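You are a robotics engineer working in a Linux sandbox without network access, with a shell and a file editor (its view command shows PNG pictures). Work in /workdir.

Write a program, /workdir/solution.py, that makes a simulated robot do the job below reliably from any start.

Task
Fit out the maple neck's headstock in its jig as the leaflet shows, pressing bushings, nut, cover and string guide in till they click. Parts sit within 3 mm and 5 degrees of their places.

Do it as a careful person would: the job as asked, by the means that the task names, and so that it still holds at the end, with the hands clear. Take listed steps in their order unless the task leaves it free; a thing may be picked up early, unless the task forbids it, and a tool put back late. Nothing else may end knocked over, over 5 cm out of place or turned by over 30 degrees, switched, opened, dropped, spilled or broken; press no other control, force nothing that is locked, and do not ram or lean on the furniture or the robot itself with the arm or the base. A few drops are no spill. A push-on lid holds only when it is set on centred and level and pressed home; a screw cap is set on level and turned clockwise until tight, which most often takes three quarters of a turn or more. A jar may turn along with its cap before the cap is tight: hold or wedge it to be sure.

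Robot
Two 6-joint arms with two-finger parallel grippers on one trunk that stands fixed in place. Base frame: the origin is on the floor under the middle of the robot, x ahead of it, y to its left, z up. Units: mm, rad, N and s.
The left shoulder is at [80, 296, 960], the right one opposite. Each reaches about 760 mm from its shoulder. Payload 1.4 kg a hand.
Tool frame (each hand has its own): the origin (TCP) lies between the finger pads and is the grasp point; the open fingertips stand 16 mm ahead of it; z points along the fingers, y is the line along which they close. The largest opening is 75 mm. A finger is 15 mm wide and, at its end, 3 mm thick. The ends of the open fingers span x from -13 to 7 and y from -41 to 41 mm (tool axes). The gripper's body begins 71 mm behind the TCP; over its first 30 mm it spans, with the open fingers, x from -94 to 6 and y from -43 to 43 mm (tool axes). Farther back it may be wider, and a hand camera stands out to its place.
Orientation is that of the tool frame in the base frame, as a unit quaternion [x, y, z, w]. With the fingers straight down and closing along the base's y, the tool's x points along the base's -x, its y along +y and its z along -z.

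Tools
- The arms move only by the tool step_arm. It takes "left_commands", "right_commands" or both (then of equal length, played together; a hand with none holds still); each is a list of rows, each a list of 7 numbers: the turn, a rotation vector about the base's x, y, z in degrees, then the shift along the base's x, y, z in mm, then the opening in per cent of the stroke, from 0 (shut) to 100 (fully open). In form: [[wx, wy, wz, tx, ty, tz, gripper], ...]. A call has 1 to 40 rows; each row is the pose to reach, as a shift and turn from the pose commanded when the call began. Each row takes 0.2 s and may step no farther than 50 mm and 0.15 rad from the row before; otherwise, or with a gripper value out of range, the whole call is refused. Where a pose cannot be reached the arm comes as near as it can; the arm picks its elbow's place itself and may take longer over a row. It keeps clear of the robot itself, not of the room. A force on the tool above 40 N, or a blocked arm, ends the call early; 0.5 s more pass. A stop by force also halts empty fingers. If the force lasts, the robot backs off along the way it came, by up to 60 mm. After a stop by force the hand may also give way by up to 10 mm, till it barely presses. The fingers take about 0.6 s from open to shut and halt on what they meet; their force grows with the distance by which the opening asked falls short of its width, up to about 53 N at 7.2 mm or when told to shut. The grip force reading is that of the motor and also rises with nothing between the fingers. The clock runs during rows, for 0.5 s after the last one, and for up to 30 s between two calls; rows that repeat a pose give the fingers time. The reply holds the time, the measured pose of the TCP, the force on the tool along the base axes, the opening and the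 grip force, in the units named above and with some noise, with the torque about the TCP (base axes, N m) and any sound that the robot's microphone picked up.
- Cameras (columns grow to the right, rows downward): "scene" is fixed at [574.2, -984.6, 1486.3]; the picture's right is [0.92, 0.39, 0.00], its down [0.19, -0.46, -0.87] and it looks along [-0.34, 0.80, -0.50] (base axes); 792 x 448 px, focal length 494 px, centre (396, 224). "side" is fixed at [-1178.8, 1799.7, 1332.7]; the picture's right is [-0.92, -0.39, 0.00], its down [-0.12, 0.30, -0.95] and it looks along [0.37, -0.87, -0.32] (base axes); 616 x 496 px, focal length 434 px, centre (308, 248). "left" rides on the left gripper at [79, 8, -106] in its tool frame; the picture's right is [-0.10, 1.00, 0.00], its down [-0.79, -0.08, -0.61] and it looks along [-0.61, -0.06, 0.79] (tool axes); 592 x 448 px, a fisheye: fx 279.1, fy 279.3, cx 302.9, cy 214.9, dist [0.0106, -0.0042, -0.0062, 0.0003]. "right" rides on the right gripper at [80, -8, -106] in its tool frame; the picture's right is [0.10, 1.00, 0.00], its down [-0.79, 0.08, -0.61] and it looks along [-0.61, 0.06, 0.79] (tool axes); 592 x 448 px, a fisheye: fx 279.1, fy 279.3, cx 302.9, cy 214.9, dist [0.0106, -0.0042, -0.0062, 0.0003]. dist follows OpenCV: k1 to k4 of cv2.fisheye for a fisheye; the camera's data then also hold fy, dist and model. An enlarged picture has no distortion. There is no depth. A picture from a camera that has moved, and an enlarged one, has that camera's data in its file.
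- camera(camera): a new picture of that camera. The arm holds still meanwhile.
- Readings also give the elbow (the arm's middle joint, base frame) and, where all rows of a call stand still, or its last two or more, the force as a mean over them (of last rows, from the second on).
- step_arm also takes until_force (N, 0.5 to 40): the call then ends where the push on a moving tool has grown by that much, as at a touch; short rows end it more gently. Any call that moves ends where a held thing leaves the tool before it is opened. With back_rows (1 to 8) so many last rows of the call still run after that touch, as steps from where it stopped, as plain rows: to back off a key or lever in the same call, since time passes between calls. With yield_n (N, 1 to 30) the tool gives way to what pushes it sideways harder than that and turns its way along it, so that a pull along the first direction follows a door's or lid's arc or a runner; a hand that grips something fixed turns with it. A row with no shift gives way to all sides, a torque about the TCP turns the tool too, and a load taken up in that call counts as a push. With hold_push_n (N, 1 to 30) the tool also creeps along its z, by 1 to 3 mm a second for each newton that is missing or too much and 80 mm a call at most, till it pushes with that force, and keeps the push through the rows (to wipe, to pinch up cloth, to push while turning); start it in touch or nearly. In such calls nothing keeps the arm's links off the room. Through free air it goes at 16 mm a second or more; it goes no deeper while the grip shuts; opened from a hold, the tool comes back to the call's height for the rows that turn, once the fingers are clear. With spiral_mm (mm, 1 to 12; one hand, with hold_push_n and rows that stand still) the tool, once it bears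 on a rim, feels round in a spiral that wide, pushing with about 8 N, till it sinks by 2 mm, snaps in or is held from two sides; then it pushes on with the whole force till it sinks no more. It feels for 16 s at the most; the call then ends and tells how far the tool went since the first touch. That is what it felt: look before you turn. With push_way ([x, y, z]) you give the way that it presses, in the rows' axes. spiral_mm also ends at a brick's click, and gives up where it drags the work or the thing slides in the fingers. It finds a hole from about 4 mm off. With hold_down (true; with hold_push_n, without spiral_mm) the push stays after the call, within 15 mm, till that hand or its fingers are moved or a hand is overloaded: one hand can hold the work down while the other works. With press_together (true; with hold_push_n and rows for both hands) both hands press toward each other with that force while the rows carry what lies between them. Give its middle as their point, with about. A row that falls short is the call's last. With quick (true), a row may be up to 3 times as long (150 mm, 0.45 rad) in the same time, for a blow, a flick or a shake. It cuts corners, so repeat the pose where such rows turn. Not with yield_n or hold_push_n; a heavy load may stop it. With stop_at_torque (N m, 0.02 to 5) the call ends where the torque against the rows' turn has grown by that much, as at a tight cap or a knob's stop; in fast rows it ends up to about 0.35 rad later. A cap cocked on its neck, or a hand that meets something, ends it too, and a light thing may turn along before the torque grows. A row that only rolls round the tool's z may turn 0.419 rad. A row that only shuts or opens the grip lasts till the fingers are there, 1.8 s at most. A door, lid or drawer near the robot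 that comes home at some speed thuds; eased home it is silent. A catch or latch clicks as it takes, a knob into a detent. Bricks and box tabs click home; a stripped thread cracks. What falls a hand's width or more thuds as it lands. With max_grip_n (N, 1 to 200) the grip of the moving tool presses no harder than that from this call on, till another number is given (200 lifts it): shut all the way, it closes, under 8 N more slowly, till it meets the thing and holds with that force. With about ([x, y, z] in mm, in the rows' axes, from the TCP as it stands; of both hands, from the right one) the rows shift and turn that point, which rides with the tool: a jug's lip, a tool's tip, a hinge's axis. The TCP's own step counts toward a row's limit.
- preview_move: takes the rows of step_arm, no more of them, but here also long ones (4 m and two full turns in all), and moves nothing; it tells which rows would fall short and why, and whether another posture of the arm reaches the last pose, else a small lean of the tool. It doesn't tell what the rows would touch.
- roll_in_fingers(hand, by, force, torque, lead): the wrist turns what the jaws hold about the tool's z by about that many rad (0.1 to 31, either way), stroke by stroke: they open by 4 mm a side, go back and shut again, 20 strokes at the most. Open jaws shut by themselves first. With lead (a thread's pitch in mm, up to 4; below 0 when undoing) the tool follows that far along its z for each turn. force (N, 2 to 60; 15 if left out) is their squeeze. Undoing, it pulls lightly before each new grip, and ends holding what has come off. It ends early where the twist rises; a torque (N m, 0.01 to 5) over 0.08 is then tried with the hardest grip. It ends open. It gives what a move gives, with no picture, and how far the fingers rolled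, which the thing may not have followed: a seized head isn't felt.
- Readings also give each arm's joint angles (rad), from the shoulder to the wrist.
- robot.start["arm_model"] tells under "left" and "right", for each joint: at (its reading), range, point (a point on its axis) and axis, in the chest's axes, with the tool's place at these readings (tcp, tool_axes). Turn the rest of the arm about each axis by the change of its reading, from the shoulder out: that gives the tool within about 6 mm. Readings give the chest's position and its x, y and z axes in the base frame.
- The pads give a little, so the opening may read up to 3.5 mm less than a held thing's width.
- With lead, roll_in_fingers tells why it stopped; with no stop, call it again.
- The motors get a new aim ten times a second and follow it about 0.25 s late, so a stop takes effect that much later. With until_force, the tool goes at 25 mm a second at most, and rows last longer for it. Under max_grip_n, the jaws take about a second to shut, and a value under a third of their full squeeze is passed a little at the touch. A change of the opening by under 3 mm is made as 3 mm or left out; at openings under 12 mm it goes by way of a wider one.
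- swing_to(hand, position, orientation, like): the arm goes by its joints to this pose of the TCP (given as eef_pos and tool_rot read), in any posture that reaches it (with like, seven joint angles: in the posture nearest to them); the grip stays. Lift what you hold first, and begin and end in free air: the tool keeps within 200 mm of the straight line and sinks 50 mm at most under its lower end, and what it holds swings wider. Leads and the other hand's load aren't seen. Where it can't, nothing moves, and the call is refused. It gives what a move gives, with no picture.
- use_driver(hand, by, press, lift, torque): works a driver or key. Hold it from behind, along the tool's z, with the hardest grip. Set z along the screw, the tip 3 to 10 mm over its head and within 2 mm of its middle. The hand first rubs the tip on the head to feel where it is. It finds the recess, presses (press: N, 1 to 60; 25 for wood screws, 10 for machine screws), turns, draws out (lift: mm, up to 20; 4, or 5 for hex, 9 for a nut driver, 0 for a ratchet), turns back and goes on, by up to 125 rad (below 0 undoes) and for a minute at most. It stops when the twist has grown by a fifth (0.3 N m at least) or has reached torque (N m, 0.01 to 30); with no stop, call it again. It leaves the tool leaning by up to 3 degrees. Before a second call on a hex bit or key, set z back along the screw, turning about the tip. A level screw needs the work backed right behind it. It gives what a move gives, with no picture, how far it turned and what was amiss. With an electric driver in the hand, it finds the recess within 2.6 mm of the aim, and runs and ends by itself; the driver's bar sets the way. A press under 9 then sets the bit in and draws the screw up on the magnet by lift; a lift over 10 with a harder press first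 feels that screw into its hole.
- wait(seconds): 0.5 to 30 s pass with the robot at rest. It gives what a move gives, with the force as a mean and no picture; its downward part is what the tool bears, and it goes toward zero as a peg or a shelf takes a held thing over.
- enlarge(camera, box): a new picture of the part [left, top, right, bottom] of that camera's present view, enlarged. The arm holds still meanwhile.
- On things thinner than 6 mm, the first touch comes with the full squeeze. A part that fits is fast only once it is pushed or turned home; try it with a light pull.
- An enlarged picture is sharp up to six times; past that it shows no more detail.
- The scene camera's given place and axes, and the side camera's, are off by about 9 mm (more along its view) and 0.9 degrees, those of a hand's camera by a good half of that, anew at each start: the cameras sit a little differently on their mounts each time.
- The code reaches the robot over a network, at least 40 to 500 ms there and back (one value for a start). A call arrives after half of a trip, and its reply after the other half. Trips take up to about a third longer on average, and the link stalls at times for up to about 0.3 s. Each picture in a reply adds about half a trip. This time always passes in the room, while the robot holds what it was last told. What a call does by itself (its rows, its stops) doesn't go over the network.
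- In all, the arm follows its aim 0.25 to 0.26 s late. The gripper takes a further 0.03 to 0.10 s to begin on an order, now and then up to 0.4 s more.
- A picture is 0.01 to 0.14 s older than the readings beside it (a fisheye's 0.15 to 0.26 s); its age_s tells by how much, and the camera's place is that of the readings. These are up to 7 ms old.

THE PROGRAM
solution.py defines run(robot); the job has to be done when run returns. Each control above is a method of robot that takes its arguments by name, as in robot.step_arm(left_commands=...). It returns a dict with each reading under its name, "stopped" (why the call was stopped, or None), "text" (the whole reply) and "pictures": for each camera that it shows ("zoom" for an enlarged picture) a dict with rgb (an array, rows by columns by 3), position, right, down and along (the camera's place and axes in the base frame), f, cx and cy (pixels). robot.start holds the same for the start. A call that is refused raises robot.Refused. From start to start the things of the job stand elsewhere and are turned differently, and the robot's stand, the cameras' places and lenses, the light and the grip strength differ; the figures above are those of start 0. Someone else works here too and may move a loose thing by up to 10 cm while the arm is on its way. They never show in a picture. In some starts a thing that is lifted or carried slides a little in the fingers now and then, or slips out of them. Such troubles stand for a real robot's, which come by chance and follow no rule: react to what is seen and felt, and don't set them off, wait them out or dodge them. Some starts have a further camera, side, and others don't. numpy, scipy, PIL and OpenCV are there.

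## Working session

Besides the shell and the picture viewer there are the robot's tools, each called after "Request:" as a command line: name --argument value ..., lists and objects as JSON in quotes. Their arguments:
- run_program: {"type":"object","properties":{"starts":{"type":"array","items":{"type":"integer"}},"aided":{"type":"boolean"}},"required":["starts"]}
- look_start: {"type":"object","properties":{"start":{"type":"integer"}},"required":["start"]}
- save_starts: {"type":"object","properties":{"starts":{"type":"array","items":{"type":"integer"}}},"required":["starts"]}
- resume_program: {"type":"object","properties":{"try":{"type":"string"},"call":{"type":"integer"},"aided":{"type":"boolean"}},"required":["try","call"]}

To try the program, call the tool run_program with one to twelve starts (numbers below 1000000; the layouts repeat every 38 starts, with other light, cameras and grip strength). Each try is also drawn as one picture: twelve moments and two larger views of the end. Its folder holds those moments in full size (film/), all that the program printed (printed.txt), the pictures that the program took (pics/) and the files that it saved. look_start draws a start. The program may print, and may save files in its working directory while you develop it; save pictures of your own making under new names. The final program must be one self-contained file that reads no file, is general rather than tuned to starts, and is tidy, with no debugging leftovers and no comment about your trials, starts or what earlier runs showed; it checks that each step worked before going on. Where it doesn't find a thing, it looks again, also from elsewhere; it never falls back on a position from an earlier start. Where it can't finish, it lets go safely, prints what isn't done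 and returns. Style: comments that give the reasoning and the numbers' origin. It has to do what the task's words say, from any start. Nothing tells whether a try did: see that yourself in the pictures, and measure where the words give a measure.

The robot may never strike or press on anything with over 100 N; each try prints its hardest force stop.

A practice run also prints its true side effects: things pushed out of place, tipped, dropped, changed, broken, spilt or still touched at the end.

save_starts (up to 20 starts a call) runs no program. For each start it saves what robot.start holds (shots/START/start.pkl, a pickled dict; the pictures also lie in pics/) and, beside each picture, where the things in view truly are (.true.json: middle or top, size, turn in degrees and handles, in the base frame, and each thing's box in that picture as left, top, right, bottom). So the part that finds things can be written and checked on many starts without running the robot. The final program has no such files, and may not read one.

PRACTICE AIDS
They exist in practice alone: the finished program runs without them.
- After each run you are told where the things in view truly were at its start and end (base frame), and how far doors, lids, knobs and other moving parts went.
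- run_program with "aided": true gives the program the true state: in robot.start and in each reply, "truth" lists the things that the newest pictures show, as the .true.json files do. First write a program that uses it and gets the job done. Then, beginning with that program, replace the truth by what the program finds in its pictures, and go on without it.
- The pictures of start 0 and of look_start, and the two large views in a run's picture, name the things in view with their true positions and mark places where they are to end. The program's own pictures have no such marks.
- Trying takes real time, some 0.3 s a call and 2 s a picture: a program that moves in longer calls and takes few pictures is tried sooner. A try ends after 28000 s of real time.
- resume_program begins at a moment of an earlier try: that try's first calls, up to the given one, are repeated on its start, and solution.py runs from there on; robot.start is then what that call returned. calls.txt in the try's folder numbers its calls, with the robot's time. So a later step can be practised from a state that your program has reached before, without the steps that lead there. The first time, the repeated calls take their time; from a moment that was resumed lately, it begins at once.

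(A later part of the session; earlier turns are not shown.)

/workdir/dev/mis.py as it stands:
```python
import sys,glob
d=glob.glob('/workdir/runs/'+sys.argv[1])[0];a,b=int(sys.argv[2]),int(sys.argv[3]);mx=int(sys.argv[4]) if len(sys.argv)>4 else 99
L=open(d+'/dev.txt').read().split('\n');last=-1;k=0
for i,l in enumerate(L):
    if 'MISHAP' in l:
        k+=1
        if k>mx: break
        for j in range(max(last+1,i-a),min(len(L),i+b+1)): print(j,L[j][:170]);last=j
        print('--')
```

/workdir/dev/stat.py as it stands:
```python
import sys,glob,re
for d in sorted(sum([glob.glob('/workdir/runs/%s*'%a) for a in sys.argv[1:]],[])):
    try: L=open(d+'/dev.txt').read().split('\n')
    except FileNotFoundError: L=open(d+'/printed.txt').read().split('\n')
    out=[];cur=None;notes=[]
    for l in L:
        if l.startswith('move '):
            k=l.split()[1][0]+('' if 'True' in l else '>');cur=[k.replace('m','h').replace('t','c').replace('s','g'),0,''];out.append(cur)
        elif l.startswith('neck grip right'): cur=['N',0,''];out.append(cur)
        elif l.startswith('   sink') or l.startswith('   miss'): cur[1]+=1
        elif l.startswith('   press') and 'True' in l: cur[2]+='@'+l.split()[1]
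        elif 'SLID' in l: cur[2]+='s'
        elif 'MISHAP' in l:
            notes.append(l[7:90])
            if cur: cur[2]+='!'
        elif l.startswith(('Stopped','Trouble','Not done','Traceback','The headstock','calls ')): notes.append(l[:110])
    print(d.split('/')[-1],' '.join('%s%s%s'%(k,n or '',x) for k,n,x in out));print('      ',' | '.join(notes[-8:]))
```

Request:
run_program --starts '[228,229,230,231,232,233,234,235,236,237,238,239]' --aided true

```text
start 228: the program ran to its end; ended at 1817 s after 905 calls; force stops 0; side effects: none; picture: runs/062_start228/film.png
truly, at the start (base frame, mm): fretted maple neck middle [406.0, 137.0, 753.0], turned -90.0 degrees; gold machine head middle [500.0, 94.0, 760.0], turned -75.0 degrees; gold machine head middle [508.0, 4.0, 760.0], turned -113.0 degrees; gold machine head middle [575.0, -28.0, 760.0], turned 179.0 degrees; gold machine head middle [534.0, -140.0, 760.0], turned -105.0 degrees; gold machine head middle [704.0, -242.0, 760.0], turned -175.0 degrees; gold machine head middle [530.0, -186.0, 760.0], turned 97.0 degrees; gold bushing middle [537.0, 444.0, 757.0], turned -85.0 degrees; gold bushing middle [525.0, 413.0, 757.0], turned -90.0 degrees; gold bushing middle [525.0, 376.0, 757.0], turned -90.0 degrees; gold bushing middle [535.0, 343.0, 757.0], turned -84.0 degrees; gold bushing middle [523.0, 311.0, 757.0], turned -77.0 degrees; gold bushing middle [514.0, 262.0, 757.0], turned -92.0 degrees; truss rod cover middle [525.0, 215.0, 753.0], turned -90.0 degrees; silver string guide middle [525.0, 173.0, 753.0], turned -90.0 degrees; white string nut middle [525.0, 137.0, 757.0], turned -90.0 degrees
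truly, at the end (base frame, mm): fretted maple neck middle [624.0, 102.0, 784.0], turned -90.0 degrees; gold machine head middle [659.0, -153.0, 777.0], turned -90.0 degrees; gold machine head middle [659.0, -191.0, 777.0], turned -90.0 degrees; gold machine head middle [591.0, -153.0, 777.0], turned 90.0 degrees; gold machine head middle [659.0, -115.0, 777.0], turned -90.0 degrees; gold machine head middle [591.0, -191.0, 777.0], turned 90.0 degrees; gold machine head middle [591.0, -115.0, 777.0], turned 90.0 degrees; gold bushing middle [603.0, -153.0, 783.0], turned -173.0 degrees; gold bushing middle [645.0, -115.0, 783.0], turned -164.0 degrees; gold bushing middle [645.0, -191.0, 783.0], turned 165.0 degrees; gold bushing middle [603.0, -115.0, 783.0], turned -176.0 degrees; gold bushing middle [603.0, -191.0, 783.0], turned -106.0 degrees; gold bushing middle [645.0, -153.0, 783.0], turned -167.0 degrees; truss rod cover middle [624.0, -77.0, 783.0], turned -89.0 degrees; silver string guide middle [624.0, -134.0, 786.0], turned -120.0 degrees; white string nut middle [624.0, -38.0, 797.0], turned -90.0 degrees
The headstock is fitted out.
calls 905 pics 178 real 1252 s cpu 144 s

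start 229: the program ran to its end; ended at 1468 s after 743 calls; force stops 0; side effects: none; picture: runs/062_start229/film.png
truly, at the start (base frame, mm): fretted maple neck middle [375.0, -33.0, 753.0], turned -88.0 degrees; gold machine head middle [459.0, -73.0, 760.0], turned 143.0 degrees; gold machine head middle [493.0, -153.0, 760.0], turned -99.0 degrees; gold machine head middle [466.0, -207.0, 760.0], turned -97.0 degrees; gold machine head middle [499.0, -258.0, 760.0], turned -122.0 degrees; gold machine head middle [639.0, -431.0, 760.0], turned 34.0 degrees; gold machine head middle [481.0, -359.0, 760.0], turned -99.0 degrees; gold bushing middle [465.0, 310.0, 757.0], turned -96.0 degrees; gold bushing middle [464.0, 259.0, 757.0], turned -92.0 degrees; gold bushing middle [483.0, 220.0, 757.0], turned 16.0 degrees; gold bushing middle [475.0, 189.0, 757.0], turned -90.0 degrees; gold bushing middle [463.0, 145.0, 757.0], turned -84.0 degrees; gold bushing middle [475.0, 115.0, 757.0], turned -90.0 degrees; truss rod cover middle [475.0, 65.0, 753.0], turned -90.0 degrees; silver string guide middle [475.0, 23.0, 753.0], turned -90.0 degrees; white string nut middle [475.0, -13.0, 757.0], turned -90.0 degrees
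truly, at the end (base frame, mm): fretted maple neck middle [575.0, -47.0, 784.0], turned -90.0 degrees; gold machine head middle [541.0, -265.0, 777.0], turned 90.0 degrees; gold machine head middle [609.0, -341.0, 777.0], turned -90.0 degrees; gold machine head middle [609.0, -303.0, 777.0], turned -90.0 degrees; gold machine head middle [541.0, -303.0, 777.0], turned 90.0 degrees; gold machine head middle [541.0, -341.0, 777.0], turned 90.0 degrees; gold machine head middle [609.0, -265.0, 777.0], turned -90.0 degrees; gold bushing middle [554.0, -264.0, 783.0], turned 157.0 degrees; gold bushing middle [596.0, -340.0, 783.0], turned 132.0 degrees; gold bushing middle [554.0, -340.0, 783.0], turned -119.0 degrees; gold bushing middle [554.0, -302.0, 783.0], turned -165.0 degrees; gold bushing middle [596.0, -302.0, 783.0], turned -145.0 degrees; gold bushing middle [596.0, -264.0, 783.0], turned -165.0 degrees; truss rod cover middle [575.0, -226.0, 783.0], turned -90.0 degrees; silver string guide middle [575.0, -283.0, 786.0], turned -134.0 degrees; white string nut middle [575.0, -187.0, 797.0], turned -90.0 degrees
The headstock is fitted out.
calls 743 pics 154 real 983 s cpu 97 s

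start 230: the program ran to its end; ended at 1732 s after 891 calls; force stops 0; side effects: none; picture: runs/062_start230/film.png
truly, at the start (base frame, mm): fretted maple neck middle [417.0, -57.0, 753.0], turned -92.0 degrees; gold machine head middle [565.0, 137.0, 760.0], turned 175.0 degrees; gold machine head middle [543.0, -101.0, 760.0], turned 167.0 degrees; gold machine head middle [512.0, -13.0, 760.0], turned -131.0 degrees; gold machine head middle [555.0, -394.0, 760.0], turned -144.0 degrees; gold machine head middle [543.0, -184.0, 760.0], turned 16.0 degrees; gold machine head middle [536.0, -269.0, 760.0], turned 109.0 degrees; gold bushing middle [511.0, 359.0, 757.0], turned -85.0 degrees; gold bushing middle [531.0, 308.0, 757.0], turned -77.0 degrees; gold bushing middle [526.0, 269.0, 757.0], turned -88.0 degrees; gold bushing middle [525.0, 239.0, 757.0], turned -90.0 degrees; gold bushing middle [535.0, 207.0, 757.0], turned -81.0 degrees; gold bushing middle [528.0, 157.0, 757.0], turned -87.0 degrees; truss rod cover middle [525.0, 115.0, 753.0], turned -90.0 degrees; white string nut middle [525.0, 37.0, 757.0], turned -90.0 degrees
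truly, at the end (base frame, mm): fretted maple neck middle [624.0, 3.0, 784.0], turned -90.0 degrees; gold machine head middle [591.0, -291.0, 777.0], turned 90.0 degrees; gold machine head middle [591.0, -253.0, 777.0], turned 90.0 degrees; gold machine head middle [659.0, -253.0, 777.0], turned -90.0 degrees; gold machine head middle [659.0, -215.0, 777.0], turned -90.0 degrees; gold machine head middle [659.0, -291.0, 777.0], turned -90.0 degrees; gold machine head middle [591.0, -215.0, 777.0], turned 90.0 degrees; gold bushing middle [645.0, -252.0, 783.0], turned -27.0 degrees; gold bushing middle [645.0, -214.0, 783.0], turned -140.0 degrees; gold bushing middle [603.0, -290.0, 783.0], turned -134.0 degrees; gold bushing middle [603.0, -214.0, 783.0], turned -136.0 degrees; gold bushing middle [603.0, -252.0, 783.0], turned -171.0 degrees; gold bushing middle [645.0, -290.0, 783.0], turned -140.0 degrees; truss rod cover middle [624.0, -176.0, 783.0], turned -90.0 degrees; silver string guide middle [624.0, -233.0, 786.0], turned -123.0 degrees; white string nut middle [624.0, -137.0, 797.0], turned -90.0 degrees
The headstock is fitted out.
calls 891 pics 195 real 1287 s cpu 216 s

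start 231: the program ran to its end; ended at 1886 s after 872 calls; force stops 0; side effects: none; picture: runs/062_start231/film.png
truly, at the start (base frame, mm): fretted maple neck middle [415.0, 17.0, 753.0], turned -91.0 degrees; gold machine head middle [540.0, -34.0, 760.0], turned -6.0 degrees; gold machine head middle [502.0, -92.0, 760.0], turned -88.0 degrees; gold machine head middle [507.0, -156.0, 760.0], turned -99.0 degrees; gold machine head middle [531.0, -198.0, 760.0], turned -89.0 degrees; gold machine head middle [550.0, -254.0, 760.0], turned -53.0 degrees; gold machine head middle [515.0, -380.0, 760.0], turned 90.0 degrees; gold bushing middle [512.0, 362.0, 757.0], turned -92.0 degrees; gold bushing middle [523.0, 326.0, 757.0], turned -98.0 degrees; gold bushing middle [530.0, 295.0, 757.0], turned -95.0 degrees; gold bushing middle [525.0, 239.0, 757.0], turned -89.0 degrees; gold bushing middle [514.0, 202.0, 757.0], turned -96.0 degrees; gold bushing middle [533.0, 168.0, 757.0], turned -83.0 degrees; truss rod cover middle [525.0, 115.0, 753.0], turned -90.0 degrees; silver string guide middle [525.0, 73.0, 753.0], turned -90.0 degrees; white string nut middle [525.0, 37.0, 757.0], turned -90.0 degrees
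truly, at the end (base frame, mm): fretted maple neck middle [624.0, 3.0, 784.0], turned -90.0 degrees; gold machine head middle [591.0, -291.0, 777.0], turned 90.0 degrees; gold machine head middle [659.0, -291.0, 777.0], turned -90.0 degrees; gold machine head middle [659.0, -253.0, 777.0], turned -90.0 degrees; gold machine head middle [659.0, -215.0, 777.0], turned -90.0 degrees; gold machine head middle [591.0, -253.0, 777.0], turned 90.0 degrees; gold machine head middle [591.0, -215.0, 777.0], turned 90.0 degrees; gold bushing middle [603.0, -214.0, 783.0], turned -163.0 degrees; gold bushing middle [603.0, -252.0, 783.0], turned -145.0 degrees; gold bushing middle [603.0, -290.0, 783.0], turned -123.0 degrees; gold bushing middle [645.0, -252.0, 783.0], turned -179.0 degrees; gold bushing middle [645.0, -214.0, 783.0], turned -166.0 degrees; gold bushing middle [645.0, -290.0, 783.0], turned -174.0 degrees; truss rod cover middle [624.0, -176.0, 783.0], turned -90.0 degrees; silver string guide middle [624.0, -233.0, 786.0], turned -135.0 degrees; white string nut middle [624.0, -137.0, 797.0], turned -90.0 degrees
The headstock is fitted out.
calls 872 pics 176 real 1205 s cpu 112 s

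start 232: the program ran to its end; ended at 1460 s after 747 calls; force stops 0; side effects: none; picture: runs/062_start232/film.png
truly, at the start (base frame, mm): fretted maple neck middle [380.0, 52.0, 753.0], turned -90.0 degrees; gold machine head middle [493.0, 11.0, 760.0], turned 142.0 degrees; gold machine head middle [469.0, -43.0, 760.0], turned -100.0 degrees; gold machine head middle [463.0, -96.0, 760.0], turned -88.0 degrees; gold machine head middle [312.0, -87.0, 760.0], turned 175.0 degrees; gold machine head middle [419.0, -328.0, 760.0], turned 145.0 degrees; gold machine head middle [475.0, -198.0, 760.0], turned 96.0 degrees; gold bushing middle [483.0, 405.0, 757.0], turned -85.0 degrees; gold bushing middle [476.0, 371.0, 757.0], turned -101.0 degrees; gold bushing middle [483.0, 320.0, 757.0], turned -92.0 degrees; gold bushing middle [475.0, 289.0, 757.0], turned -90.0 degrees; gold bushing middle [487.0, 256.0, 757.0], turned -93.0 degrees; gold bushing middle [475.0, 215.0, 757.0], turned -90.0 degrees; truss rod cover middle [475.0, 165.0, 753.0], turned -90.0 degrees; silver string guide middle [475.0, 123.0, 753.0], turned -90.0 degrees; white string nut middle [475.0, 87.0, 757.0], turned -90.0 degrees
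truly, at the end (base frame, mm): fretted maple neck middle [575.0, 53.0, 784.0], turned -90.0 degrees; gold machine head middle [541.0, -241.0, 777.0], turned 90.0 degrees; gold machine head middle [609.0, -202.0, 777.0], turned -90.0 degrees; gold machine head middle [609.0, -164.0, 777.0], turned -90.0 degrees; gold machine head middle [541.0, -202.0, 777.0], turned 90.0 degrees; gold machine head middle [609.0, -240.0, 777.0], turned -90.0 degrees; gold machine head middle [541.0, -164.0, 777.0], turned 90.0 degrees; gold bushing middle [597.0, -164.0, 783.0], turned 168.0 degrees; gold bushing middle [555.0, -240.0, 783.0], turned 110.0 degrees; gold bushing middle [555.0, -202.0, 783.0], turned -165.0 degrees; gold bushing middle [555.0, -164.0, 783.0], turned 166.0 degrees; gold bushing middle [597.0, -240.0, 783.0], turned 162.0 degrees; gold bushing middle [597.0, -202.0, 783.0], turned -165.0 degrees; truss rod cover middle [576.0, -126.0, 783.0], turned -90.0 degrees; silver string guide middle [576.0, -183.0, 786.0], turned -119.0 degrees; white string nut middle [575.0, -88.0, 797.0], turned -90.0 degrees
The headstock is fitted out.
calls 747 pics 158 real 1026 s cpu 114 s

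start 233: the program ran to its end; ended at 1515 s after 789 calls; force stops 0; side effects: none; picture: runs/062_start233/film.png
truly, at the start (base frame, mm): fretted maple neck middle [307.0, 2.0, 753.0], turned -90.0 degrees; gold machine head middle [445.0, -334.0, 760.0], turned -18.0 degrees; gold machine head middle [453.0, -18.0, 760.0], turned 96.0 degrees; gold machine head middle [395.0, -259.0, 760.0], turned -86.0 degrees; gold machine head middle [392.0, -187.0, 760.0], turned 165.0 degrees; gold machine head middle [400.0, -122.0, 760.0], turned -62.0 degrees; gold machine head middle [469.0, -120.0, 760.0], turned -167.0 degrees; gold bushing middle [430.0, 362.0, 757.0], turned -78.0 degrees; gold bushing middle [430.0, 326.0, 757.0], turned -86.0 degrees; gold bushing middle [418.0, 292.0, 757.0], turned -94.0 degrees; gold bushing middle [418.0, 246.0, 757.0], turned -94.0 degrees; gold bushing middle [419.0, 209.0, 757.0], turned -96.0 degrees; gold bushing middle [415.0, 155.0, 757.0], turned -96.0 degrees; truss rod cover middle [425.0, 115.0, 753.0], turned -90.0 degrees; silver string guide middle [425.0, 73.0, 753.0], turned -90.0 degrees; white string nut middle [425.0, 37.0, 757.0], turned -90.0 degrees
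truly, at the end (base frame, mm): fretted maple neck middle [525.0, 3.0, 784.0], turned -90.0 degrees; gold machine head middle [559.0, -291.0, 777.0], turned -90.0 degrees; gold machine head middle [491.0, -215.0, 777.0], turned 90.0 degrees; gold machine head middle [559.0, -253.0, 777.0], turned -90.0 degrees; gold machine head middle [491.0, -253.0, 777.0], turned 90.0 degrees; gold machine head middle [559.0, -215.0, 777.0], turned -90.0 degrees; gold machine head middle [491.0, -291.0, 777.0], turned 90.0 degrees; gold bushing middle [505.0, -214.0, 783.0], turned 131.0 degrees; gold bushing middle [505.0, -252.0, 783.0], turned 112.0 degrees; gold bushing middle [505.0, -290.0, 783.0], turned -154.0 degrees; gold bushing middle [547.0, -290.0, 783.0], turned -169.0 degrees; gold bushing middle [547.0, -252.0, 783.0], turned -175.0 degrees; gold bushing middle [547.0, -214.0, 783.0], turned -156.0 degrees; truss rod cover middle [526.0, -176.0, 783.0], turned -90.0 degrees; silver string guide middle [526.0, -233.0, 786.0], turned -119.0 degrees; white string nut middle [526.0, -137.0, 797.0], turned -90.0 degrees
The headstock is fitted out.
calls 789 pics 161 real 1049 s cpu 100 s

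start 234: the program ran to its end; ended at 1679 s after 805 calls; force stops 0; side effects: none; picture: runs/062_start234/film.png
truly, at the start (base frame, mm): fretted maple neck middle [424.0, -28.0, 753.0], turned -93.0 degrees; gold machine head middle [522.0, 28.0, 760.0], turned 149.0 degrees; gold machine head middle [536.0, -42.0, 760.0], turned -130.0 degrees; gold machine head middle [535.0, -105.0, 760.0], turned -87.0 degrees; gold machine head middle [522.0, -143.0, 760.0], turned -82.0 degrees; gold machine head middle [605.0, -316.0, 760.0], turned -76.0 degrees; gold machine head middle [535.0, -246.0, 760.0], turned 132.0 degrees; gold bushing middle [517.0, 399.0, 757.0], turned -92.0 degrees; gold bushing middle [511.0, 366.0, 757.0], turned -92.0 degrees; gold bushing middle [532.0, 325.0, 757.0], turned -93.0 degrees; gold bushing middle [525.0, 289.0, 757.0], turned -90.0 degrees; gold bushing middle [525.0, 252.0, 757.0], turned -90.0 degrees; gold bushing middle [513.0, 219.0, 757.0], turned -86.0 degrees; truss rod cover middle [525.0, 165.0, 753.0], turned -90.0 degrees; silver string guide middle [525.0, 123.0, 753.0], turned -90.0 degrees; white string nut middle [525.0, 87.0, 757.0], turned -90.0 degrees
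truly, at the end (base frame, mm): fretted maple neck middle [624.0, 53.0, 784.0], turned -90.0 degrees; gold machine head middle [591.0, -202.0, 777.0], turned 90.0 degrees; gold machine head middle [591.0, -240.0, 777.0], turned 90.0 degrees; gold machine head middle [659.0, -202.0, 777.0], turned -90.0 degrees; gold machine head middle [659.0, -164.0, 777.0], turned -90.0 degrees; gold machine head middle [659.0, -240.0, 777.0], turned -90.0 degrees; gold machine head middle [591.0, -164.0, 777.0], turned 90.0 degrees; gold bushing middle [603.0, -202.0, 783.0], turned 147.0 degrees; gold bushing middle [603.0, -240.0, 783.0], turned 148.0 degrees; gold bushing middle [645.0, -202.0, 783.0], turned 174.0 degrees; gold bushing middle [645.0, -164.0, 783.0], turned -164.0 degrees; gold bushing middle [603.0, -164.0, 783.0], turned -180.0 degrees; gold bushing middle [645.0, -240.0, 783.0], turned -177.0 degrees; truss rod cover middle [624.0, -126.0, 783.0], turned -90.0 degrees; silver string guide middle [624.0, -183.0, 786.0], turned -120.0 degrees; white string nut middle [624.0, -87.0, 797.0], turned -90.0 degrees
The headstock is fitted out.
calls 805 pics 171 real 1086 s cpu 113 s

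start 235: the program ran to its end; ended at 1536 s after 830 calls; force stops 0; side effects: none; picture: runs/062_start235/film.png
truly, at the start (base frame, mm): fretted maple neck middle [356.0, -10.0, 753.0], turned -90.0 degrees; gold machine head middle [440.0, -75.0, 760.0], turned 11.0 degrees; gold machine head middle [441.0, 4.0, 760.0], turned 75.0 degrees; gold machine head middle [433.0, -139.0, 760.0], turned -82.0 degrees; gold machine head middle [464.0, -190.0, 760.0], turned 115.0 degrees; gold machine head middle [460.0, -272.0, 760.0], turned 10.0 degrees; gold machine head middle [528.0, -369.0, 760.0], turned -35.0 degrees; gold bushing middle [465.0, 355.0, 757.0], turned -84.0 degrees; gold bushing middle [469.0, 321.0, 757.0], turned -104.0 degrees; gold bushing middle [466.0, 274.0, 757.0], turned -90.0 degrees; gold bushing middle [475.0, 239.0, 757.0], turned -90.0 degrees; gold bushing middle [487.0, 208.0, 757.0], turned -89.0 degrees; gold bushing middle [481.0, 157.0, 757.0], turned -86.0 degrees; truss rod cover middle [475.0, 115.0, 753.0], turned -90.0 degrees; silver string guide middle [475.0, 73.0, 753.0], turned -90.0 degrees; white string nut middle [475.0, 37.0, 757.0], turned -90.0 degrees
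truly, at the end (base frame, mm): fretted maple neck middle [574.0, 3.0, 784.0], turned -90.0 degrees; gold machine head middle [609.0, -290.0, 777.0], turned -90.0 degrees; gold machine head middle [541.0, -252.0, 777.0], turned 90.0 degrees; gold machine head middle [609.0, -214.0, 777.0], turned -90.0 degrees; gold machine head middle [541.0, -214.0, 777.0], turned 90.0 degrees; gold machine head middle [541.0, -290.0, 777.0], turned 90.0 degrees; gold machine head middle [609.0, -252.0, 777.0], turned -90.0 degrees; gold bushing middle [595.0, -290.0, 783.0], turned -170.0 degrees; gold bushing middle [553.0, -290.0, 783.0], turned -149.0 degrees; gold bushing middle [595.0, -214.0, 783.0], turned -151.0 degrees; gold bushing middle [595.0, -252.0, 783.0], turned -165.0 degrees; gold bushing middle [553.0, -252.0, 783.0], turned -147.0 degrees; gold bushing middle [553.0, -214.0, 783.0], turned -121.0 degrees; truss rod cover middle [574.0, -176.0, 783.0], turned -90.0 degrees; silver string guide middle [574.0, -233.0, 786.0], turned -134.0 degrees; white string nut middle [574.0, -137.0, 797.0], turned -90.0 degrees
The headstock is fitted out.
calls 830 pics 168 real 1102 s cpu 119 s

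start 236: the program ran to its end; ended at 1292 s after 655 calls; force stops 0; side effects: none; picture: runs/062_start236/film.png
truly, at the start (base frame, mm): fretted maple neck middle [273.0, -46.0, 753.0], turned -90.0 degrees; gold machine head middle [366.0, -180.0, 760.0], turned -64.0 degrees; gold machine head middle [350.0, -118.0, 760.0], turned -170.0 degrees; gold machine head middle [296.0, -419.0, 760.0], turned 89.0 degrees; gold machine head middle [363.0, -255.0, 760.0], turned -81.0 degrees; gold machine head middle [373.0, -324.0, 760.0], turned -87.0 degrees; gold machine head middle [515.0, -427.0, 760.0], turned 115.0 degrees; gold bushing middle [385.0, 303.0, 757.0], turned -98.0 degrees; gold bushing middle [364.0, 261.0, 757.0], turned -93.0 degrees; gold bushing middle [375.0, 226.0, 757.0], turned -90.0 degrees; gold bushing middle [363.0, 193.0, 757.0], turned -85.0 degrees; gold bushing middle [383.0, 149.0, 757.0], turned -78.0 degrees; gold bushing middle [375.0, 115.0, 757.0], turned -90.0 degrees; truss rod cover middle [375.0, 65.0, 753.0], turned -90.0 degrees; silver string guide middle [375.0, 23.0, 753.0], turned -90.0 degrees; white string nut middle [375.0, -13.0, 757.0], turned -90.0 degrees
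truly, at the end (base frame, mm): fretted maple neck middle [475.0, -48.0, 784.0], turned -90.0 degrees; gold machine head middle [509.0, -303.0, 777.0], turned -90.0 degrees; gold machine head middle [441.0, -341.0, 777.0], turned 90.0 degrees; gold machine head middle [441.0, -265.0, 777.0], turned 90.0 degrees; gold machine head middle [509.0, -265.0, 777.0], turned -90.0 degrees; gold machine head middle [509.0, -341.0, 777.0], turned -90.0 degrees; gold machine head middle [441.0, -303.0, 777.0], turned 90.0 degrees; gold bushing middle [453.0, -265.0, 783.0], turned 126.0 degrees; gold bushing middle [453.0, -341.0, 783.0], turned 102.0 degrees; gold bushing middle [453.0, -303.0, 783.0], turned 150.0 degrees; gold bushing middle [495.0, -341.0, 783.0], turned -113.0 degrees; gold bushing middle [495.0, -303.0, 783.0], turned -78.0 degrees; gold bushing middle [495.0, -265.0, 783.0], turned -134.0 degrees; truss rod cover middle [474.0, -227.0, 783.0], turned -90.0 degrees; silver string guide middle [474.0, -284.0, 786.0], turned -119.0 degrees; white string nut middle [474.0, -188.0, 797.0], turned -90.0 degrees
The headstock is fitted out.
calls 655 pics 148 real 918 s cpu 90 s

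start 237: the program ran to its end; ended at 1391 s after 730 calls; force stops 0; side effects: none; picture: runs/062_start237/film.png
truly, at the start (base frame, mm): fretted maple neck middle [277.0, 29.0, 753.0], turned -88.0 degrees; gold machine head middle [418.0, -6.0, 760.0], turned -169.0 degrees; gold machine head middle [376.0, -94.0, 760.0], turned -123.0 degrees; gold machine head middle [293.0, -360.0, 760.0], turned 155.0 degrees; gold machine head middle [377.0, -235.0, 760.0], turned -93.0 degrees; gold machine head middle [411.0, -396.0, 760.0], turned -70.0 degrees; gold machine head middle [386.0, -335.0, 760.0], turned 15.0 degrees; gold bushing middle [383.0, 350.0, 757.0], turned -97.0 degrees; gold bushing middle [361.0, 309.0, 757.0], turned -91.0 degrees; gold bushing middle [375.0, 276.0, 757.0], turned -90.0 degrees; gold bushing middle [367.0, 234.0, 757.0], turned -86.0 degrees; gold bushing middle [367.0, 200.0, 757.0], turned -91.0 degrees; gold bushing middle [375.0, 165.0, 757.0], turned -90.0 degrees; truss rod cover middle [375.0, 115.0, 753.0], turned -90.0 degrees; silver string guide middle [375.0, 73.0, 753.0], turned -90.0 degrees; white string nut middle [375.0, 37.0, 757.0], turned -90.0 degrees
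truly, at the end (base frame, mm): fretted maple neck middle [475.0, 3.0, 784.0], turned -90.0 degrees; gold machine head middle [441.0, -252.0, 777.0], turned 90.0 degrees; gold machine head middle [510.0, -290.0, 777.0], turned -90.0 degrees; gold machine head middle [441.0, -290.0, 777.0], turned 90.0 degrees; gold machine head middle [509.0, -214.0, 777.0], turned -90.0 degrees; gold machine head middle [509.0, -252.0, 777.0], turned -90.0 degrees; gold machine head middle [441.0, -214.0, 777.0], turned 90.0 degrees; gold bushing middle [455.0, -252.0, 783.0], turned 117.0 degrees; gold bushing middle [497.0, -290.0, 783.0], turned 151.0 degrees; gold bushing middle [454.0, -214.0, 783.0], turned 136.0 degrees; gold bushing middle [455.0, -290.0, 783.0], turned 121.0 degrees; gold bushing middle [497.0, -252.0, 783.0], turned 179.0 degrees; gold bushing middle [496.0, -214.0, 783.0], turned -164.0 degrees; truss rod cover middle [475.0, -176.0, 783.0], turned -89.0 degrees; silver string guide middle [476.0, -233.0, 786.0], turned -120.0 degrees; white string nut middle [475.0, -137.0, 797.0], turned -90.0 degrees
The headstock is fitted out.
calls 730 pics 173 real 1003 s cpu 107 s

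start 238: the program ran to its end; ended at 1587 s after 732 calls; force stops 0; side effects: none; picture: runs/062_start238/film.png
truly, at the start (base frame, mm): fretted maple neck middle [378.0, -29.0, 753.0], turned -91.0 degrees; gold machine head middle [512.0, 14.0, 760.0], turned -173.0 degrees; gold machine head middle [463.0, 9.0, 760.0], turned 148.0 degrees; gold machine head middle [480.0, -121.0, 760.0], turned -121.0 degrees; gold machine head middle [479.0, -189.0, 760.0], turned 140.0 degrees; gold machine head middle [465.0, -55.0, 760.0], turned 98.0 degrees; gold machine head middle [601.0, -330.0, 760.0], turned -103.0 degrees; gold bushing middle [475.0, 414.0, 757.0], turned -94.0 degrees; gold bushing middle [488.0, 381.0, 757.0], turned -86.0 degrees; gold bushing middle [472.0, 339.0, 757.0], turned -87.0 degrees; gold bushing middle [483.0, 301.0, 757.0], turned -82.0 degrees; gold bushing middle [469.0, 257.0, 757.0], turned -84.0 degrees; gold bushing middle [486.0, 220.0, 757.0], turned -89.0 degrees; truss rod cover middle [475.0, 165.0, 753.0], turned -90.0 degrees; silver string guide middle [475.0, 123.0, 753.0], turned -90.0 degrees; white string nut middle [475.0, 87.0, 757.0], turned -90.0 degrees
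truly, at the end (base frame, mm): fretted maple neck middle [575.0, 52.0, 784.0], turned -90.0 degrees; gold machine head middle [541.0, -241.0, 777.0], turned 90.0 degrees; gold machine head middle [541.0, -203.0, 777.0], turned 90.0 degrees; gold machine head middle [609.0, -203.0, 777.0], turned -90.0 degrees; gold machine head middle [609.0, -241.0, 777.0], turned -90.0 degrees; gold machine head middle [541.0, -165.0, 777.0], turned 90.0 degrees; gold machine head middle [609.0, -165.0, 777.0], turned -90.0 degrees; gold bushing middle [554.0, -165.0, 783.0], turned 160.0 degrees; gold bushing middle [597.0, -241.0, 783.0], turned -128.0 degrees; gold bushing middle [555.0, -241.0, 783.0], turned -56.0 degrees; gold bushing middle [555.0, -203.0, 783.0], turned -169.0 degrees; gold bushing middle [596.0, -165.0, 783.0], turned -156.0 degrees; gold bushing middle [597.0, -203.0, 783.0], turned -178.0 degrees; truss rod cover middle [575.0, -127.0, 783.0], turned -90.0 degrees; silver string guide middle [575.0, -184.0, 786.0], turned -120.0 degrees; white string nut middle [575.0, -88.0, 797.0], turned -90.0 degrees
The headstock is fitted out.
calls 732 pics 155 real 1065 s cpu 111 s

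start 239: the program ran to its end; ended at 1480 s after 677 calls; force stops 0; side effects: none; picture: runs/062_start239/film.png
truly, at the start (base frame, mm): fretted maple neck middle [317.0, -125.0, 753.0], turned -92.0 degrees; gold machine head middle [441.0, -124.0, 760.0], turned -30.0 degrees; gold machine head middle [395.0, -211.0, 760.0], turned -9.0 degrees; gold machine head middle [449.0, -223.0, 760.0], turned -113.0 degrees; gold machine head middle [430.0, -288.0, 760.0], turned -102.0 degrees; gold machine head middle [421.0, -505.0, 760.0], turned -119.0 degrees; gold machine head middle [409.0, -346.0, 760.0], turned -157.0 degrees; gold bushing middle [434.0, 245.0, 757.0], turned -94.0 degrees; gold bushing middle [425.0, 213.0, 757.0], turned -90.0 degrees; gold bushing middle [425.0, 176.0, 757.0], turned -90.0 degrees; gold bushing middle [425.0, 139.0, 757.0], turned -90.0 degrees; gold bushing middle [419.0, 107.0, 757.0], turned -98.0 degrees; gold bushing middle [432.0, 68.0, 757.0], turned -88.0 degrees; truss rod cover middle [425.0, 15.0, 753.0], turned -90.0 degrees; silver string guide middle [425.0, -27.0, 753.0], turned -90.0 degrees; white string nut middle [425.0, -66.0, 757.0], turned -92.0 degrees
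truly, at the end (base frame, mm): fretted maple neck middle [524.0, -98.0, 784.0], turned -90.0 degrees; gold machine head middle [559.0, -391.0, 777.0], turned -90.0 degrees; gold machine head middle [491.0, -315.0, 777.0], turned 90.0 degrees; gold machine head middle [491.0, -391.0, 777.0], turned 90.0 degrees; gold machine head middle [559.0, -353.0, 777.0], turned -90.0 degrees; gold machine head middle [559.0, -315.0, 777.0], turned -90.0 degrees; gold machine head middle [491.0, -353.0, 777.0], turned 90.0 degrees; gold bushing middle [503.0, -391.0, 783.0], turned 179.0 degrees; gold bushing middle [503.0, -353.0, 783.0], turned -179.0 degrees; gold bushing middle [503.0, -315.0, 783.0], turned -135.0 degrees; gold bushing middle [545.0, -353.0, 783.0], turned -119.0 degrees; gold bushing middle [545.0, -391.0, 783.0], turned -95.0 degrees; gold bushing middle [545.0, -315.0, 783.0], turned -118.0 degrees; truss rod cover middle [524.0, -277.0, 783.0], turned -90.0 degrees; silver string guide middle [524.0, -334.0, 786.0], turned -103.0 degrees; white string nut middle [524.0, -238.0, 797.0], turned -90.0 degrees
The headstock is fitted out.
calls 677 pics 154 real 994 s cpu 88 s
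```

```bash
cd /workdir; python3 dev/stat.py 062; for d in runs/062*; do echo $d $(grep -c -i "snap" $d/dev.txt); done; cp -r dev/src dev/src_old15
```

```text
062_start228 h1 h1 h1 h1 h1 h> h1 N1 b> b2@25 b> b3@19 b> b2@25 b> b2@19 b> b2@19 b> b1@25 n> n1! n1@14 c> c1@14 g1@14
       the nut does not stand in its hole | The headstock is fitted out. | calls 905 pics 178 real 1252 s cpu 144 s
062_start229 h1 h1 h1 h1 h1 h1 N2 b1@19 b1@25 b> b1@19 b> b1@19 b> b2@19 b> b1@19 n1@19 c1@9 g4@9
       The headstock is fitted out. | calls 743 pics 154 real 983 s cpu 97 s
062_start230 h1 h1 h1 h1 h1 h> h1 N1 b> b1@25 b> b2! b1@19 b> b3@19 b> b1@19 b> b2@19 b> b2@19 n1@14 c> c1@14 g1@14
       the bushing sits too far askew in the fingers | The headstock is fitted out. | calls 891 pics 195 real 1287 s cpu 216 s
062_start231 h1 h1 h1 h1 h1 h2 N3 b> b2@19 b> b3@19 b> b! b1@25 b> b2@19 b> b1@19 b> b1@19 n3@19 c> c2@14 g1@14
       the bushing is not well in the fingers | The headstock is fitted out. | calls 872 pics 176 real 1205 s cpu 112 s
062_start232 h1 h1 h1 h1 h1 h1 N1 b> b1@25 b> b1@25 b> b1@25 b> b1@25 b> b3@19 b> b1@19 n2@25 c> c1@14 g1@14
       The headstock is fitted out. | calls 747 pics 158 real 1026 s cpu 114 s
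062_start233 h1 h1 h1 h1 h1 h1 N3 b1@19 b> b2@19 b> b2@19 b> b2@25 b> b2@25 b> b2@25 n3@19 c2@14 g1@14
       The headstock is fitted out. | calls 789 pics 161 real 1049 s cpu 100 s
062_start234 h1 h1 h1 h1 h1 h1 N2 b> b1@19 b> b2@25 b> b2@19 b> b2@19 b> b1@19 b> b! b1@19 n1@9 c> c1@14 g1@14
       the bushing is no longer where it was | The headstock is fitted out. | calls 805 pics 171 real 1086 s cpu 113 s
062_start235 h1 h1 h1 h1 h1 h1 N1 b> b! b1@19 b> b3@19 b> b3@19 b> b3@19 b> b2@19 b> b2@19 n3@14 c1@14 g1@14
       the bushing is no longer where it was | The headstock is fitted out. | calls 830 pics 168 real 1102 s cpu 119 s
062_start236 h1 h1 h1 h1 h1 h1 N1 b1@19 b1@19 b1@25 b> b1@19 b> b1@25 b> b1@25 n1@14 c1@19 g2@14
       The headstock is fitted out. | calls 655 pics 148 real 918 s cpu 90 s
062_start237 h1 h1 h1 h1 h1 h2 N7 b1@19 b1@19 b> b! b1@19 b> b2@25 b> b3@25 b> b1@19 n2@14 c1@19 g1@14
       the bushing is no longer where it was | The headstock is fitted out. | calls 730 pics 173 real 1003 s cpu 107 s
062_start238 h1 h1 h1 h1 h1 h1 N2 b> b1@25 b> b2@25 b> b2@19 b> b2@19 b> b1@19 b> b1@19 n1 c> c1@9 g1@14
       The headstock is fitted out. | calls 732 pics 155 real 1065 s cpu 111 s
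062_start239 h1 h1 h1 h1 h1 h1 N2 b1@19 b1@19 b1@19 b> b2@25 b> b1@19 b> b1@25 n1@9 c1@19 g1@14
       The headstock is fitted out. | calls 677 pics 154 real 994 s cpu 88 s
runs/062_start228 9
runs/062_start229 9
runs/062_start230 9
runs/062_start231 9
runs/062_start232 9
runs/062_start233 9
runs/062_start234 9
runs/062_start235 9
runs/062_start236 9
runs/062_start237 9
runs/062_start238 9
runs/062_start239 9
```

```bash
cd /workdir; for s in 228 230 231 234 235 237; do echo "=== $s"; python3 dev/mis.py 062_start$s 12 7 1 | cut -c1-175; done
```

```text
=== 228
470    touch  [ 0.42 -3.06 -2.33] [-5.14 -0.38  0.07]
471    slide  [-1.94  1.69 -4.83] [-4.52  0.65  0.5 ]
472    right  [-1.58  1.9  -4.82] [0.04 0.34 0.3 ]
473    sink   [-1.21  0.21 -4.44] [ 0.01 -0.01  0.06]
474    line [-0.67  0.61  0.82  0.18  0.08  0.01] 1.00 85
475    seated nut [-0.38  0.23 -0.1   0.58 -0.24 -0.53] 0.58 153
476    line [-0.08  0.49  0.56  0.13 -0.02 -0.05] 0.99 78
477    seated nut [ 0.12 -0.56 -0.06  0.08  0.05 -0.07] 0.44 153
478    see nut [602.7  -34.44 795.34 -20.61   2.75   4.36] 0.71 250
479    line [-0.67  1.13  0.61  0.21  0.1   0.11] 0.93 94
480    seated nut [-0.34  0.13 -0.09  0.56 -0.23 -0.42] 0.54 153
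481    see nut [604.28 -29.17 793.17   0.01   0.38   0.94] 0.96 250
482 MISHAP the nut does not stand in its hole
483    see nut [604.8  -28.44 793.19  -0.02   0.34   0.9 ] 0.96 251
484 move nut [604.8  -28.44 793.19  -0.02   0.34   0.9 ] cost 3.05 right [608.74 -29.06 791.24  -0.01   0.02   1.14] True tilt 40 lean 0
485    see nut [605.87 -28.27 793.21   0.03   0.26   1.07] 0.96 251
486    land 4 [ 1.75 -0.18  1.1 ] [-2.09  1.59 -2.39]
487    grip [-1.97 -0.07  0.21] 4.7
488    held [-0.41 -0.1  -1.31 -0.24 -0.62  0.03] 0.91 85
489    base [-0.05  0.9   0.09  0.14 -0.14 -0.02] 1.00 76
--
=== 230
266    held [-0.06 -0.24 -0.46  0.03  0.13 -0.  ] 0.95 119
267    base [ 0.78  0.07 -0.39  0.    0.08  0.2 ] 0.94 86
268    post [ 0.05 -0.36  0.  ] 0.89 117
269    land 1 [ 0.19  0.63 -1.46] [0. 0. 0.]
270    land   [-0.35 -1.92  3.46] [10.62 -5.96 -0.09]
271    touch  [-0.74 -4.91 -3.18] [10.03 -6.05 -0.15]
272    slide  [ 0.73 -4.47 -3.64] [ 9.32 -6.06  0.17]
273    right  [-0.79 -5.65 -2.65] [-1.32  0.04  0.11]
274    sink   [-1.02 -7.26 -8.97] [-1.62  0.15  0.01]
275    held [ 0.03  0.04  0.08  4.08 -1.05  0.  ] 0.96 119
276    base [ 0.77 -0.14 -0.26 -0.03  0.2   0.08] 0.95 86
277    post [-0.08 -0.35 -0.  ] 0.90 117
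278 MISHAP the bushing sits too far askew in the fingers
279    held [ 0.01 -0.04 -0.05  0.11  0.05 -0.  ] 0.99 118
280 move bushing [ 514.35 -245.07  739.59    0.      0.     15.  ] cost 1.18 right [ 649.7  -235.07  778.5    -0.17   -0.18   61.56] True tilt 30 lean 0
281    see bushing [ 514.73 -246.65  739.58    0.01    0.02   15.  ] 0.99 154
282    land 1 [-0.08  1.04  0.35] [0. 0. 0.]
283    grip [ 0.5   0.52 -0.6 ] 13.3
284    held [ 0.13  0.06  0.04  0.19  0.28 -0.  ] 0.94 124
285    base [ 0.4  -0.25 -0.56 -0.02  0.2   0.14] 0.95 86
--
=== 231
285    press 19 [-2.39  0.64 -7.74] True tilt 30
286    line [1.21 0.41 0.31 0.02 0.11 0.13] 0.94 77
287    seated bushing [ 0.11 -0.26 -0.14 -0.44  0.41  0.  ] 1.00 56
288 move bushing [521.08 170.12 751.74  -0.02  -0.     0.41] cost 2.08 left [398.12  -6.54 739.46   0.     0.   -45.  ] False tilt 5 lean 0
289    see bushing [520.93 170.67 751.74  -0.01   0.11   0.42] 0.95 155
290    land 5 [1.59 0.98 1.51] [ 0.72 -1.74 -0.55]
291    grip [-1.35  1.16 -1.44] 13.1
292    held [ 0.57 -0.03  0.47 -1.08  2.58 -0.  ] 0.96 101
293 move bushing [399.16  -8.29 739.46   0.     0.   -45.  ] cost 0.87 right [ 636.06 -288.59  778.89    0.09   -0.09 -119.53] True tilt 30 lean 0
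294    see bushing [400.32  -7.47 739.44   0.01   0.01 -45.  ] 0.95 154
295    land 2 [-0.26  1.13 -0.61] [ 0.26 -0.33  1.61]
296    grip [0.54 0.26 0.63] 0.0
297 MISHAP the bushing is not well in the fingers
298 scan right [400.77  -7.05 740.  ] 10
299    hint [400.77  -7.05 746.  ] [([387.0, -15.0, 746.0], 180, 0.0), ([415.0, -7.0, 744.0], 0, 0.0)]
300    hint [435.77  -7.05 746.  ] [([421.0, -1.0, 746.0], 180, 0.0), ([440.0, -23.0, 744.0], 0, 0.0)]
301    hint [418.27  23.26 746.  ] [([430.0, 42.0, 746.0], 180, 0.1), ([430.0, 42.0, 744.0], 0, 0.08)]
302    hint [383.27  23.26 746.  ] [([374.0, 30.0, 746.0], 180, 0.0), ([367.0, 7.0, 744.0], 0, 0.0)]
303    hint [365.77  -7.05 746.  ] [([378.0, -11.0, 746.0], 180, 0.0), ([367.0, 3.0, 744.0], 0, 0.0)]
304    hint [383.27 -37.36 746.  ] [([377.0, -23.0, 746.0], 180, 0.0), ([396.0, -42.0, 744.0], 0, 0.0)]
--
=== 234
373    #574 heard: snap
374    press 19 [-2.46 -1.31 -6.39] True tilt 20
375    line [ 0.56  0.48  0.38  0.06  0.09 -0.01] 1.00 101
376    seated bushing [ 0.24 -0.32 -0.03 -0.53 -0.19  0.  ] 0.94 53
377 move bushing [507.85 365.03 751.76  -0.     0.02  -0.02] cost 1.58 left [405.94  -9.79 739.37   0.     0.   -45.  ] False tilt 5 lean 0
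378    see bushing [507.51 365.56 751.76   0.01   0.1   -0.02] 0.97 157
379    land 3 [-1.46 -0.5  -0.8 ] [-1.28 -0.03 -0.72]
380    grip [ 0.12 -0.4  -0.18] 13.2
381    held [ 0.37 -0.07  0.28  0.01  2.74 -0.  ] 0.93 102
382 move bushing [404.47  -9.89 739.37   0.     0.   -45.  ] cost 0.38 right [ 599.55 -242.74  778.04    0.05   -0.14  -89.85] True tilt 20 lean 0
383    see bushing [401.86  -1.55 739.37  -0.     0.   -45.  ] 0.01 154
384    see bushing [403.96  -0.15 739.37  -0.     0.   -45.  ] 0.00 176
385 MISHAP the bushing is no longer where it was
386 scan right [404.47  -9.89 740.  ] 10
387    hint [404.47  -9.89 746.  ] [([418.0, -26.0, 746.0], 180, 0.0), ([415.0, -26.0, 744.0], 0, 0.0)]
388    hint [439.47  -9.89 746.  ] [([445.0, 2.0, 746.0], 180, 0.0), ([442.0, 10.0, 744.0], 0, 0.0)]
389    hint [421.97  20.42 746.  ] [([432.0, 16.0, 746.0], 180, 0.0), ([442.0, 10.0, 744.0], 0, 0.0)]
390    hint [386.97  20.42 746.  ] [([387.0, 20.0, 746.0], 180, 0.0), ([381.0, 28.0, 744.0], 0, 0.0)]
391    hint [369.47  -9.89 746.  ] [([349.0, 7.0, 746.0], 180, 0.05), ([349.0, -8.0, 746.0], 63, 0.13)]
392    hint [386.97 -40.2  746.  ] [([384.0, -52.0, 746.0], 180, 0.0), ([385.0, -60.0, 747.0], 90, 0.13)]
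--
=== 235
172 post [-0.26 -0.44  0.01  0.02 -0.02 -0.  ] 0.78 114
173 post [-0.13  0.38 -0.    0.01  0.01 -0.  ] 0.73 113
174 post [-0.24 -0.54  0.01  0.04 -0.04 -0.  ] 0.83 112
175 == checkpoint 3 call 236
176 move bushing [468.69 275.88 751.75  -0.02  -0.     0.68] cost 1.76 left [365.37  -7.7  739.38   0.     0.   -45.  ] False tilt 5 lean 0
177    see bushing [468.4  276.08 751.75  -0.     0.09   0.68] 1.00 155
178    land 1 [ 0.07  0.53 -0.11] [0. 0. 0.]
179    grip [0.17 0.47 0.03] 13.2
180    held [ 0.57  0.04  0.44 -0.73  2.02 -0.  ] 0.94 100
181 move bushing [365.15  -9.48 739.38   0.     0.   -45.  ] cost 0.56 right [ 603.64 -212.03  778.45    0.25   -0.05  -74.26] True tilt 20 lean 0
182    see bushing [363.63   0.02 739.38  -0.    -0.   -45.  ] 0.00 153
183    see bushing [365.16 -19.03 739.38  -0.     0.   -45.  ] 0.00 176
184 MISHAP the bushing is no longer where it was
185 scan right [365.15  -9.48 740.  ] 10
186    hint [365.15  -9.48 746.  ] [([355.0, -8.0, 746.0], 180, 0.0), ([383.0, -27.0, 744.0], 0, 0.0)]
187    hint [400.15  -9.48 746.  ] [([402.0, -25.0, 746.0], 180, 0.0), ([380.0, -2.0, 744.0], 0, 0.0)]
188    see bushing [367.2   42.94 740.     0.     0.01   0.  ] 0.94 162
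189 move bushing [367.2   42.94 740.     0.     0.01   0.  ] cost 0.76 right [ 603.64 -212.03  778.45    0.18   -0.15  -14.26] True tilt 25 lean 0
190    see bushing [367.84  42.96 739.97   0.     0.01   0.  ] 0.97 158
191    land 1 [-0.57  0.07 -0.45] [0. 0. 0.]
--
=== 237
259    #343 heard: snap
260    press 19 [-0.05  0.   -4.3 ] True tilt 5
261    line [-1.19  0.13  0.   -0.05  0.18 -0.03] 0.99 83
262    seated bushing [ 0.12 -0.36 -0.06 -0.83  0.29  0.  ] 1.00 56
263 move bushing [358.27 307.68 751.8    0.     0.06   0.61] cost 1.31 left [260.27 -10.52 739.31   0.     0.   -60.  ] False tilt 5 lean 0
264    see bushing [358.23 308.16 751.8    0.02   0.13   0.62] 0.97 153
265    land 2 [-0.08 -0.6   0.88] [0.29 0.51 0.98]
266    grip [-0.   -0.38 -1.03] 13.3
267    held [0.42 0.04 0.38 0.14 0.36 0.  ] 0.98 111
268 move bushing [259.85  -8.62 739.31   0.     0.   -60.  ] cost 0.11 right [ 501.42 -290.42  777.86    0.21    0.21 -149.18] True tilt 5 lean 0
269    see bushing [260.54  -1.68 739.31   0.     0.   -60.  ] 0.00 154
270    see bushing [259.02 -17.16 739.31   0.    -0.   -60.  ] 0.00 168
271 MISHAP the bushing is no longer where it was
272 scan right [259.85  -8.62 740.  ] 10
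273    hint [259.85  -8.62 746.  ] [([278.0, -17.0, 746.0], 180, 0.0), ([279.0, -17.0, 744.0], 0, 0.0)]
274    hint [294.85  -8.62 746.  ] [([284.0, 1.0, 746.0], 180, 0.0), ([281.0, 11.0, 744.0], 0, 0.0)]
275    hint [277.35  21.69 746.  ] [([293.0, 37.0, 746.0], 180, 0.09), ([290.0, 36.0, 744.0], 0, 0.0)]
276    hint [242.35  21.69 746.  ] [([237.0, 33.0, 746.0], 180, 0.0), ([229.0, 21.0, 744.0], 0, 0.0)]
277    hint [224.85  -8.62 746.  ] [([206.0, 11.0, 748.0], 98, 0.3), ([205.0, -28.0, 746.0], 180, 0.02)]
278    hint [242.35 -38.93 746.  ] [([250.0, -20.0, 746.0], 180, 0.0), ([236.0, -28.0, 744.0], 0, 0.0)]
--
```

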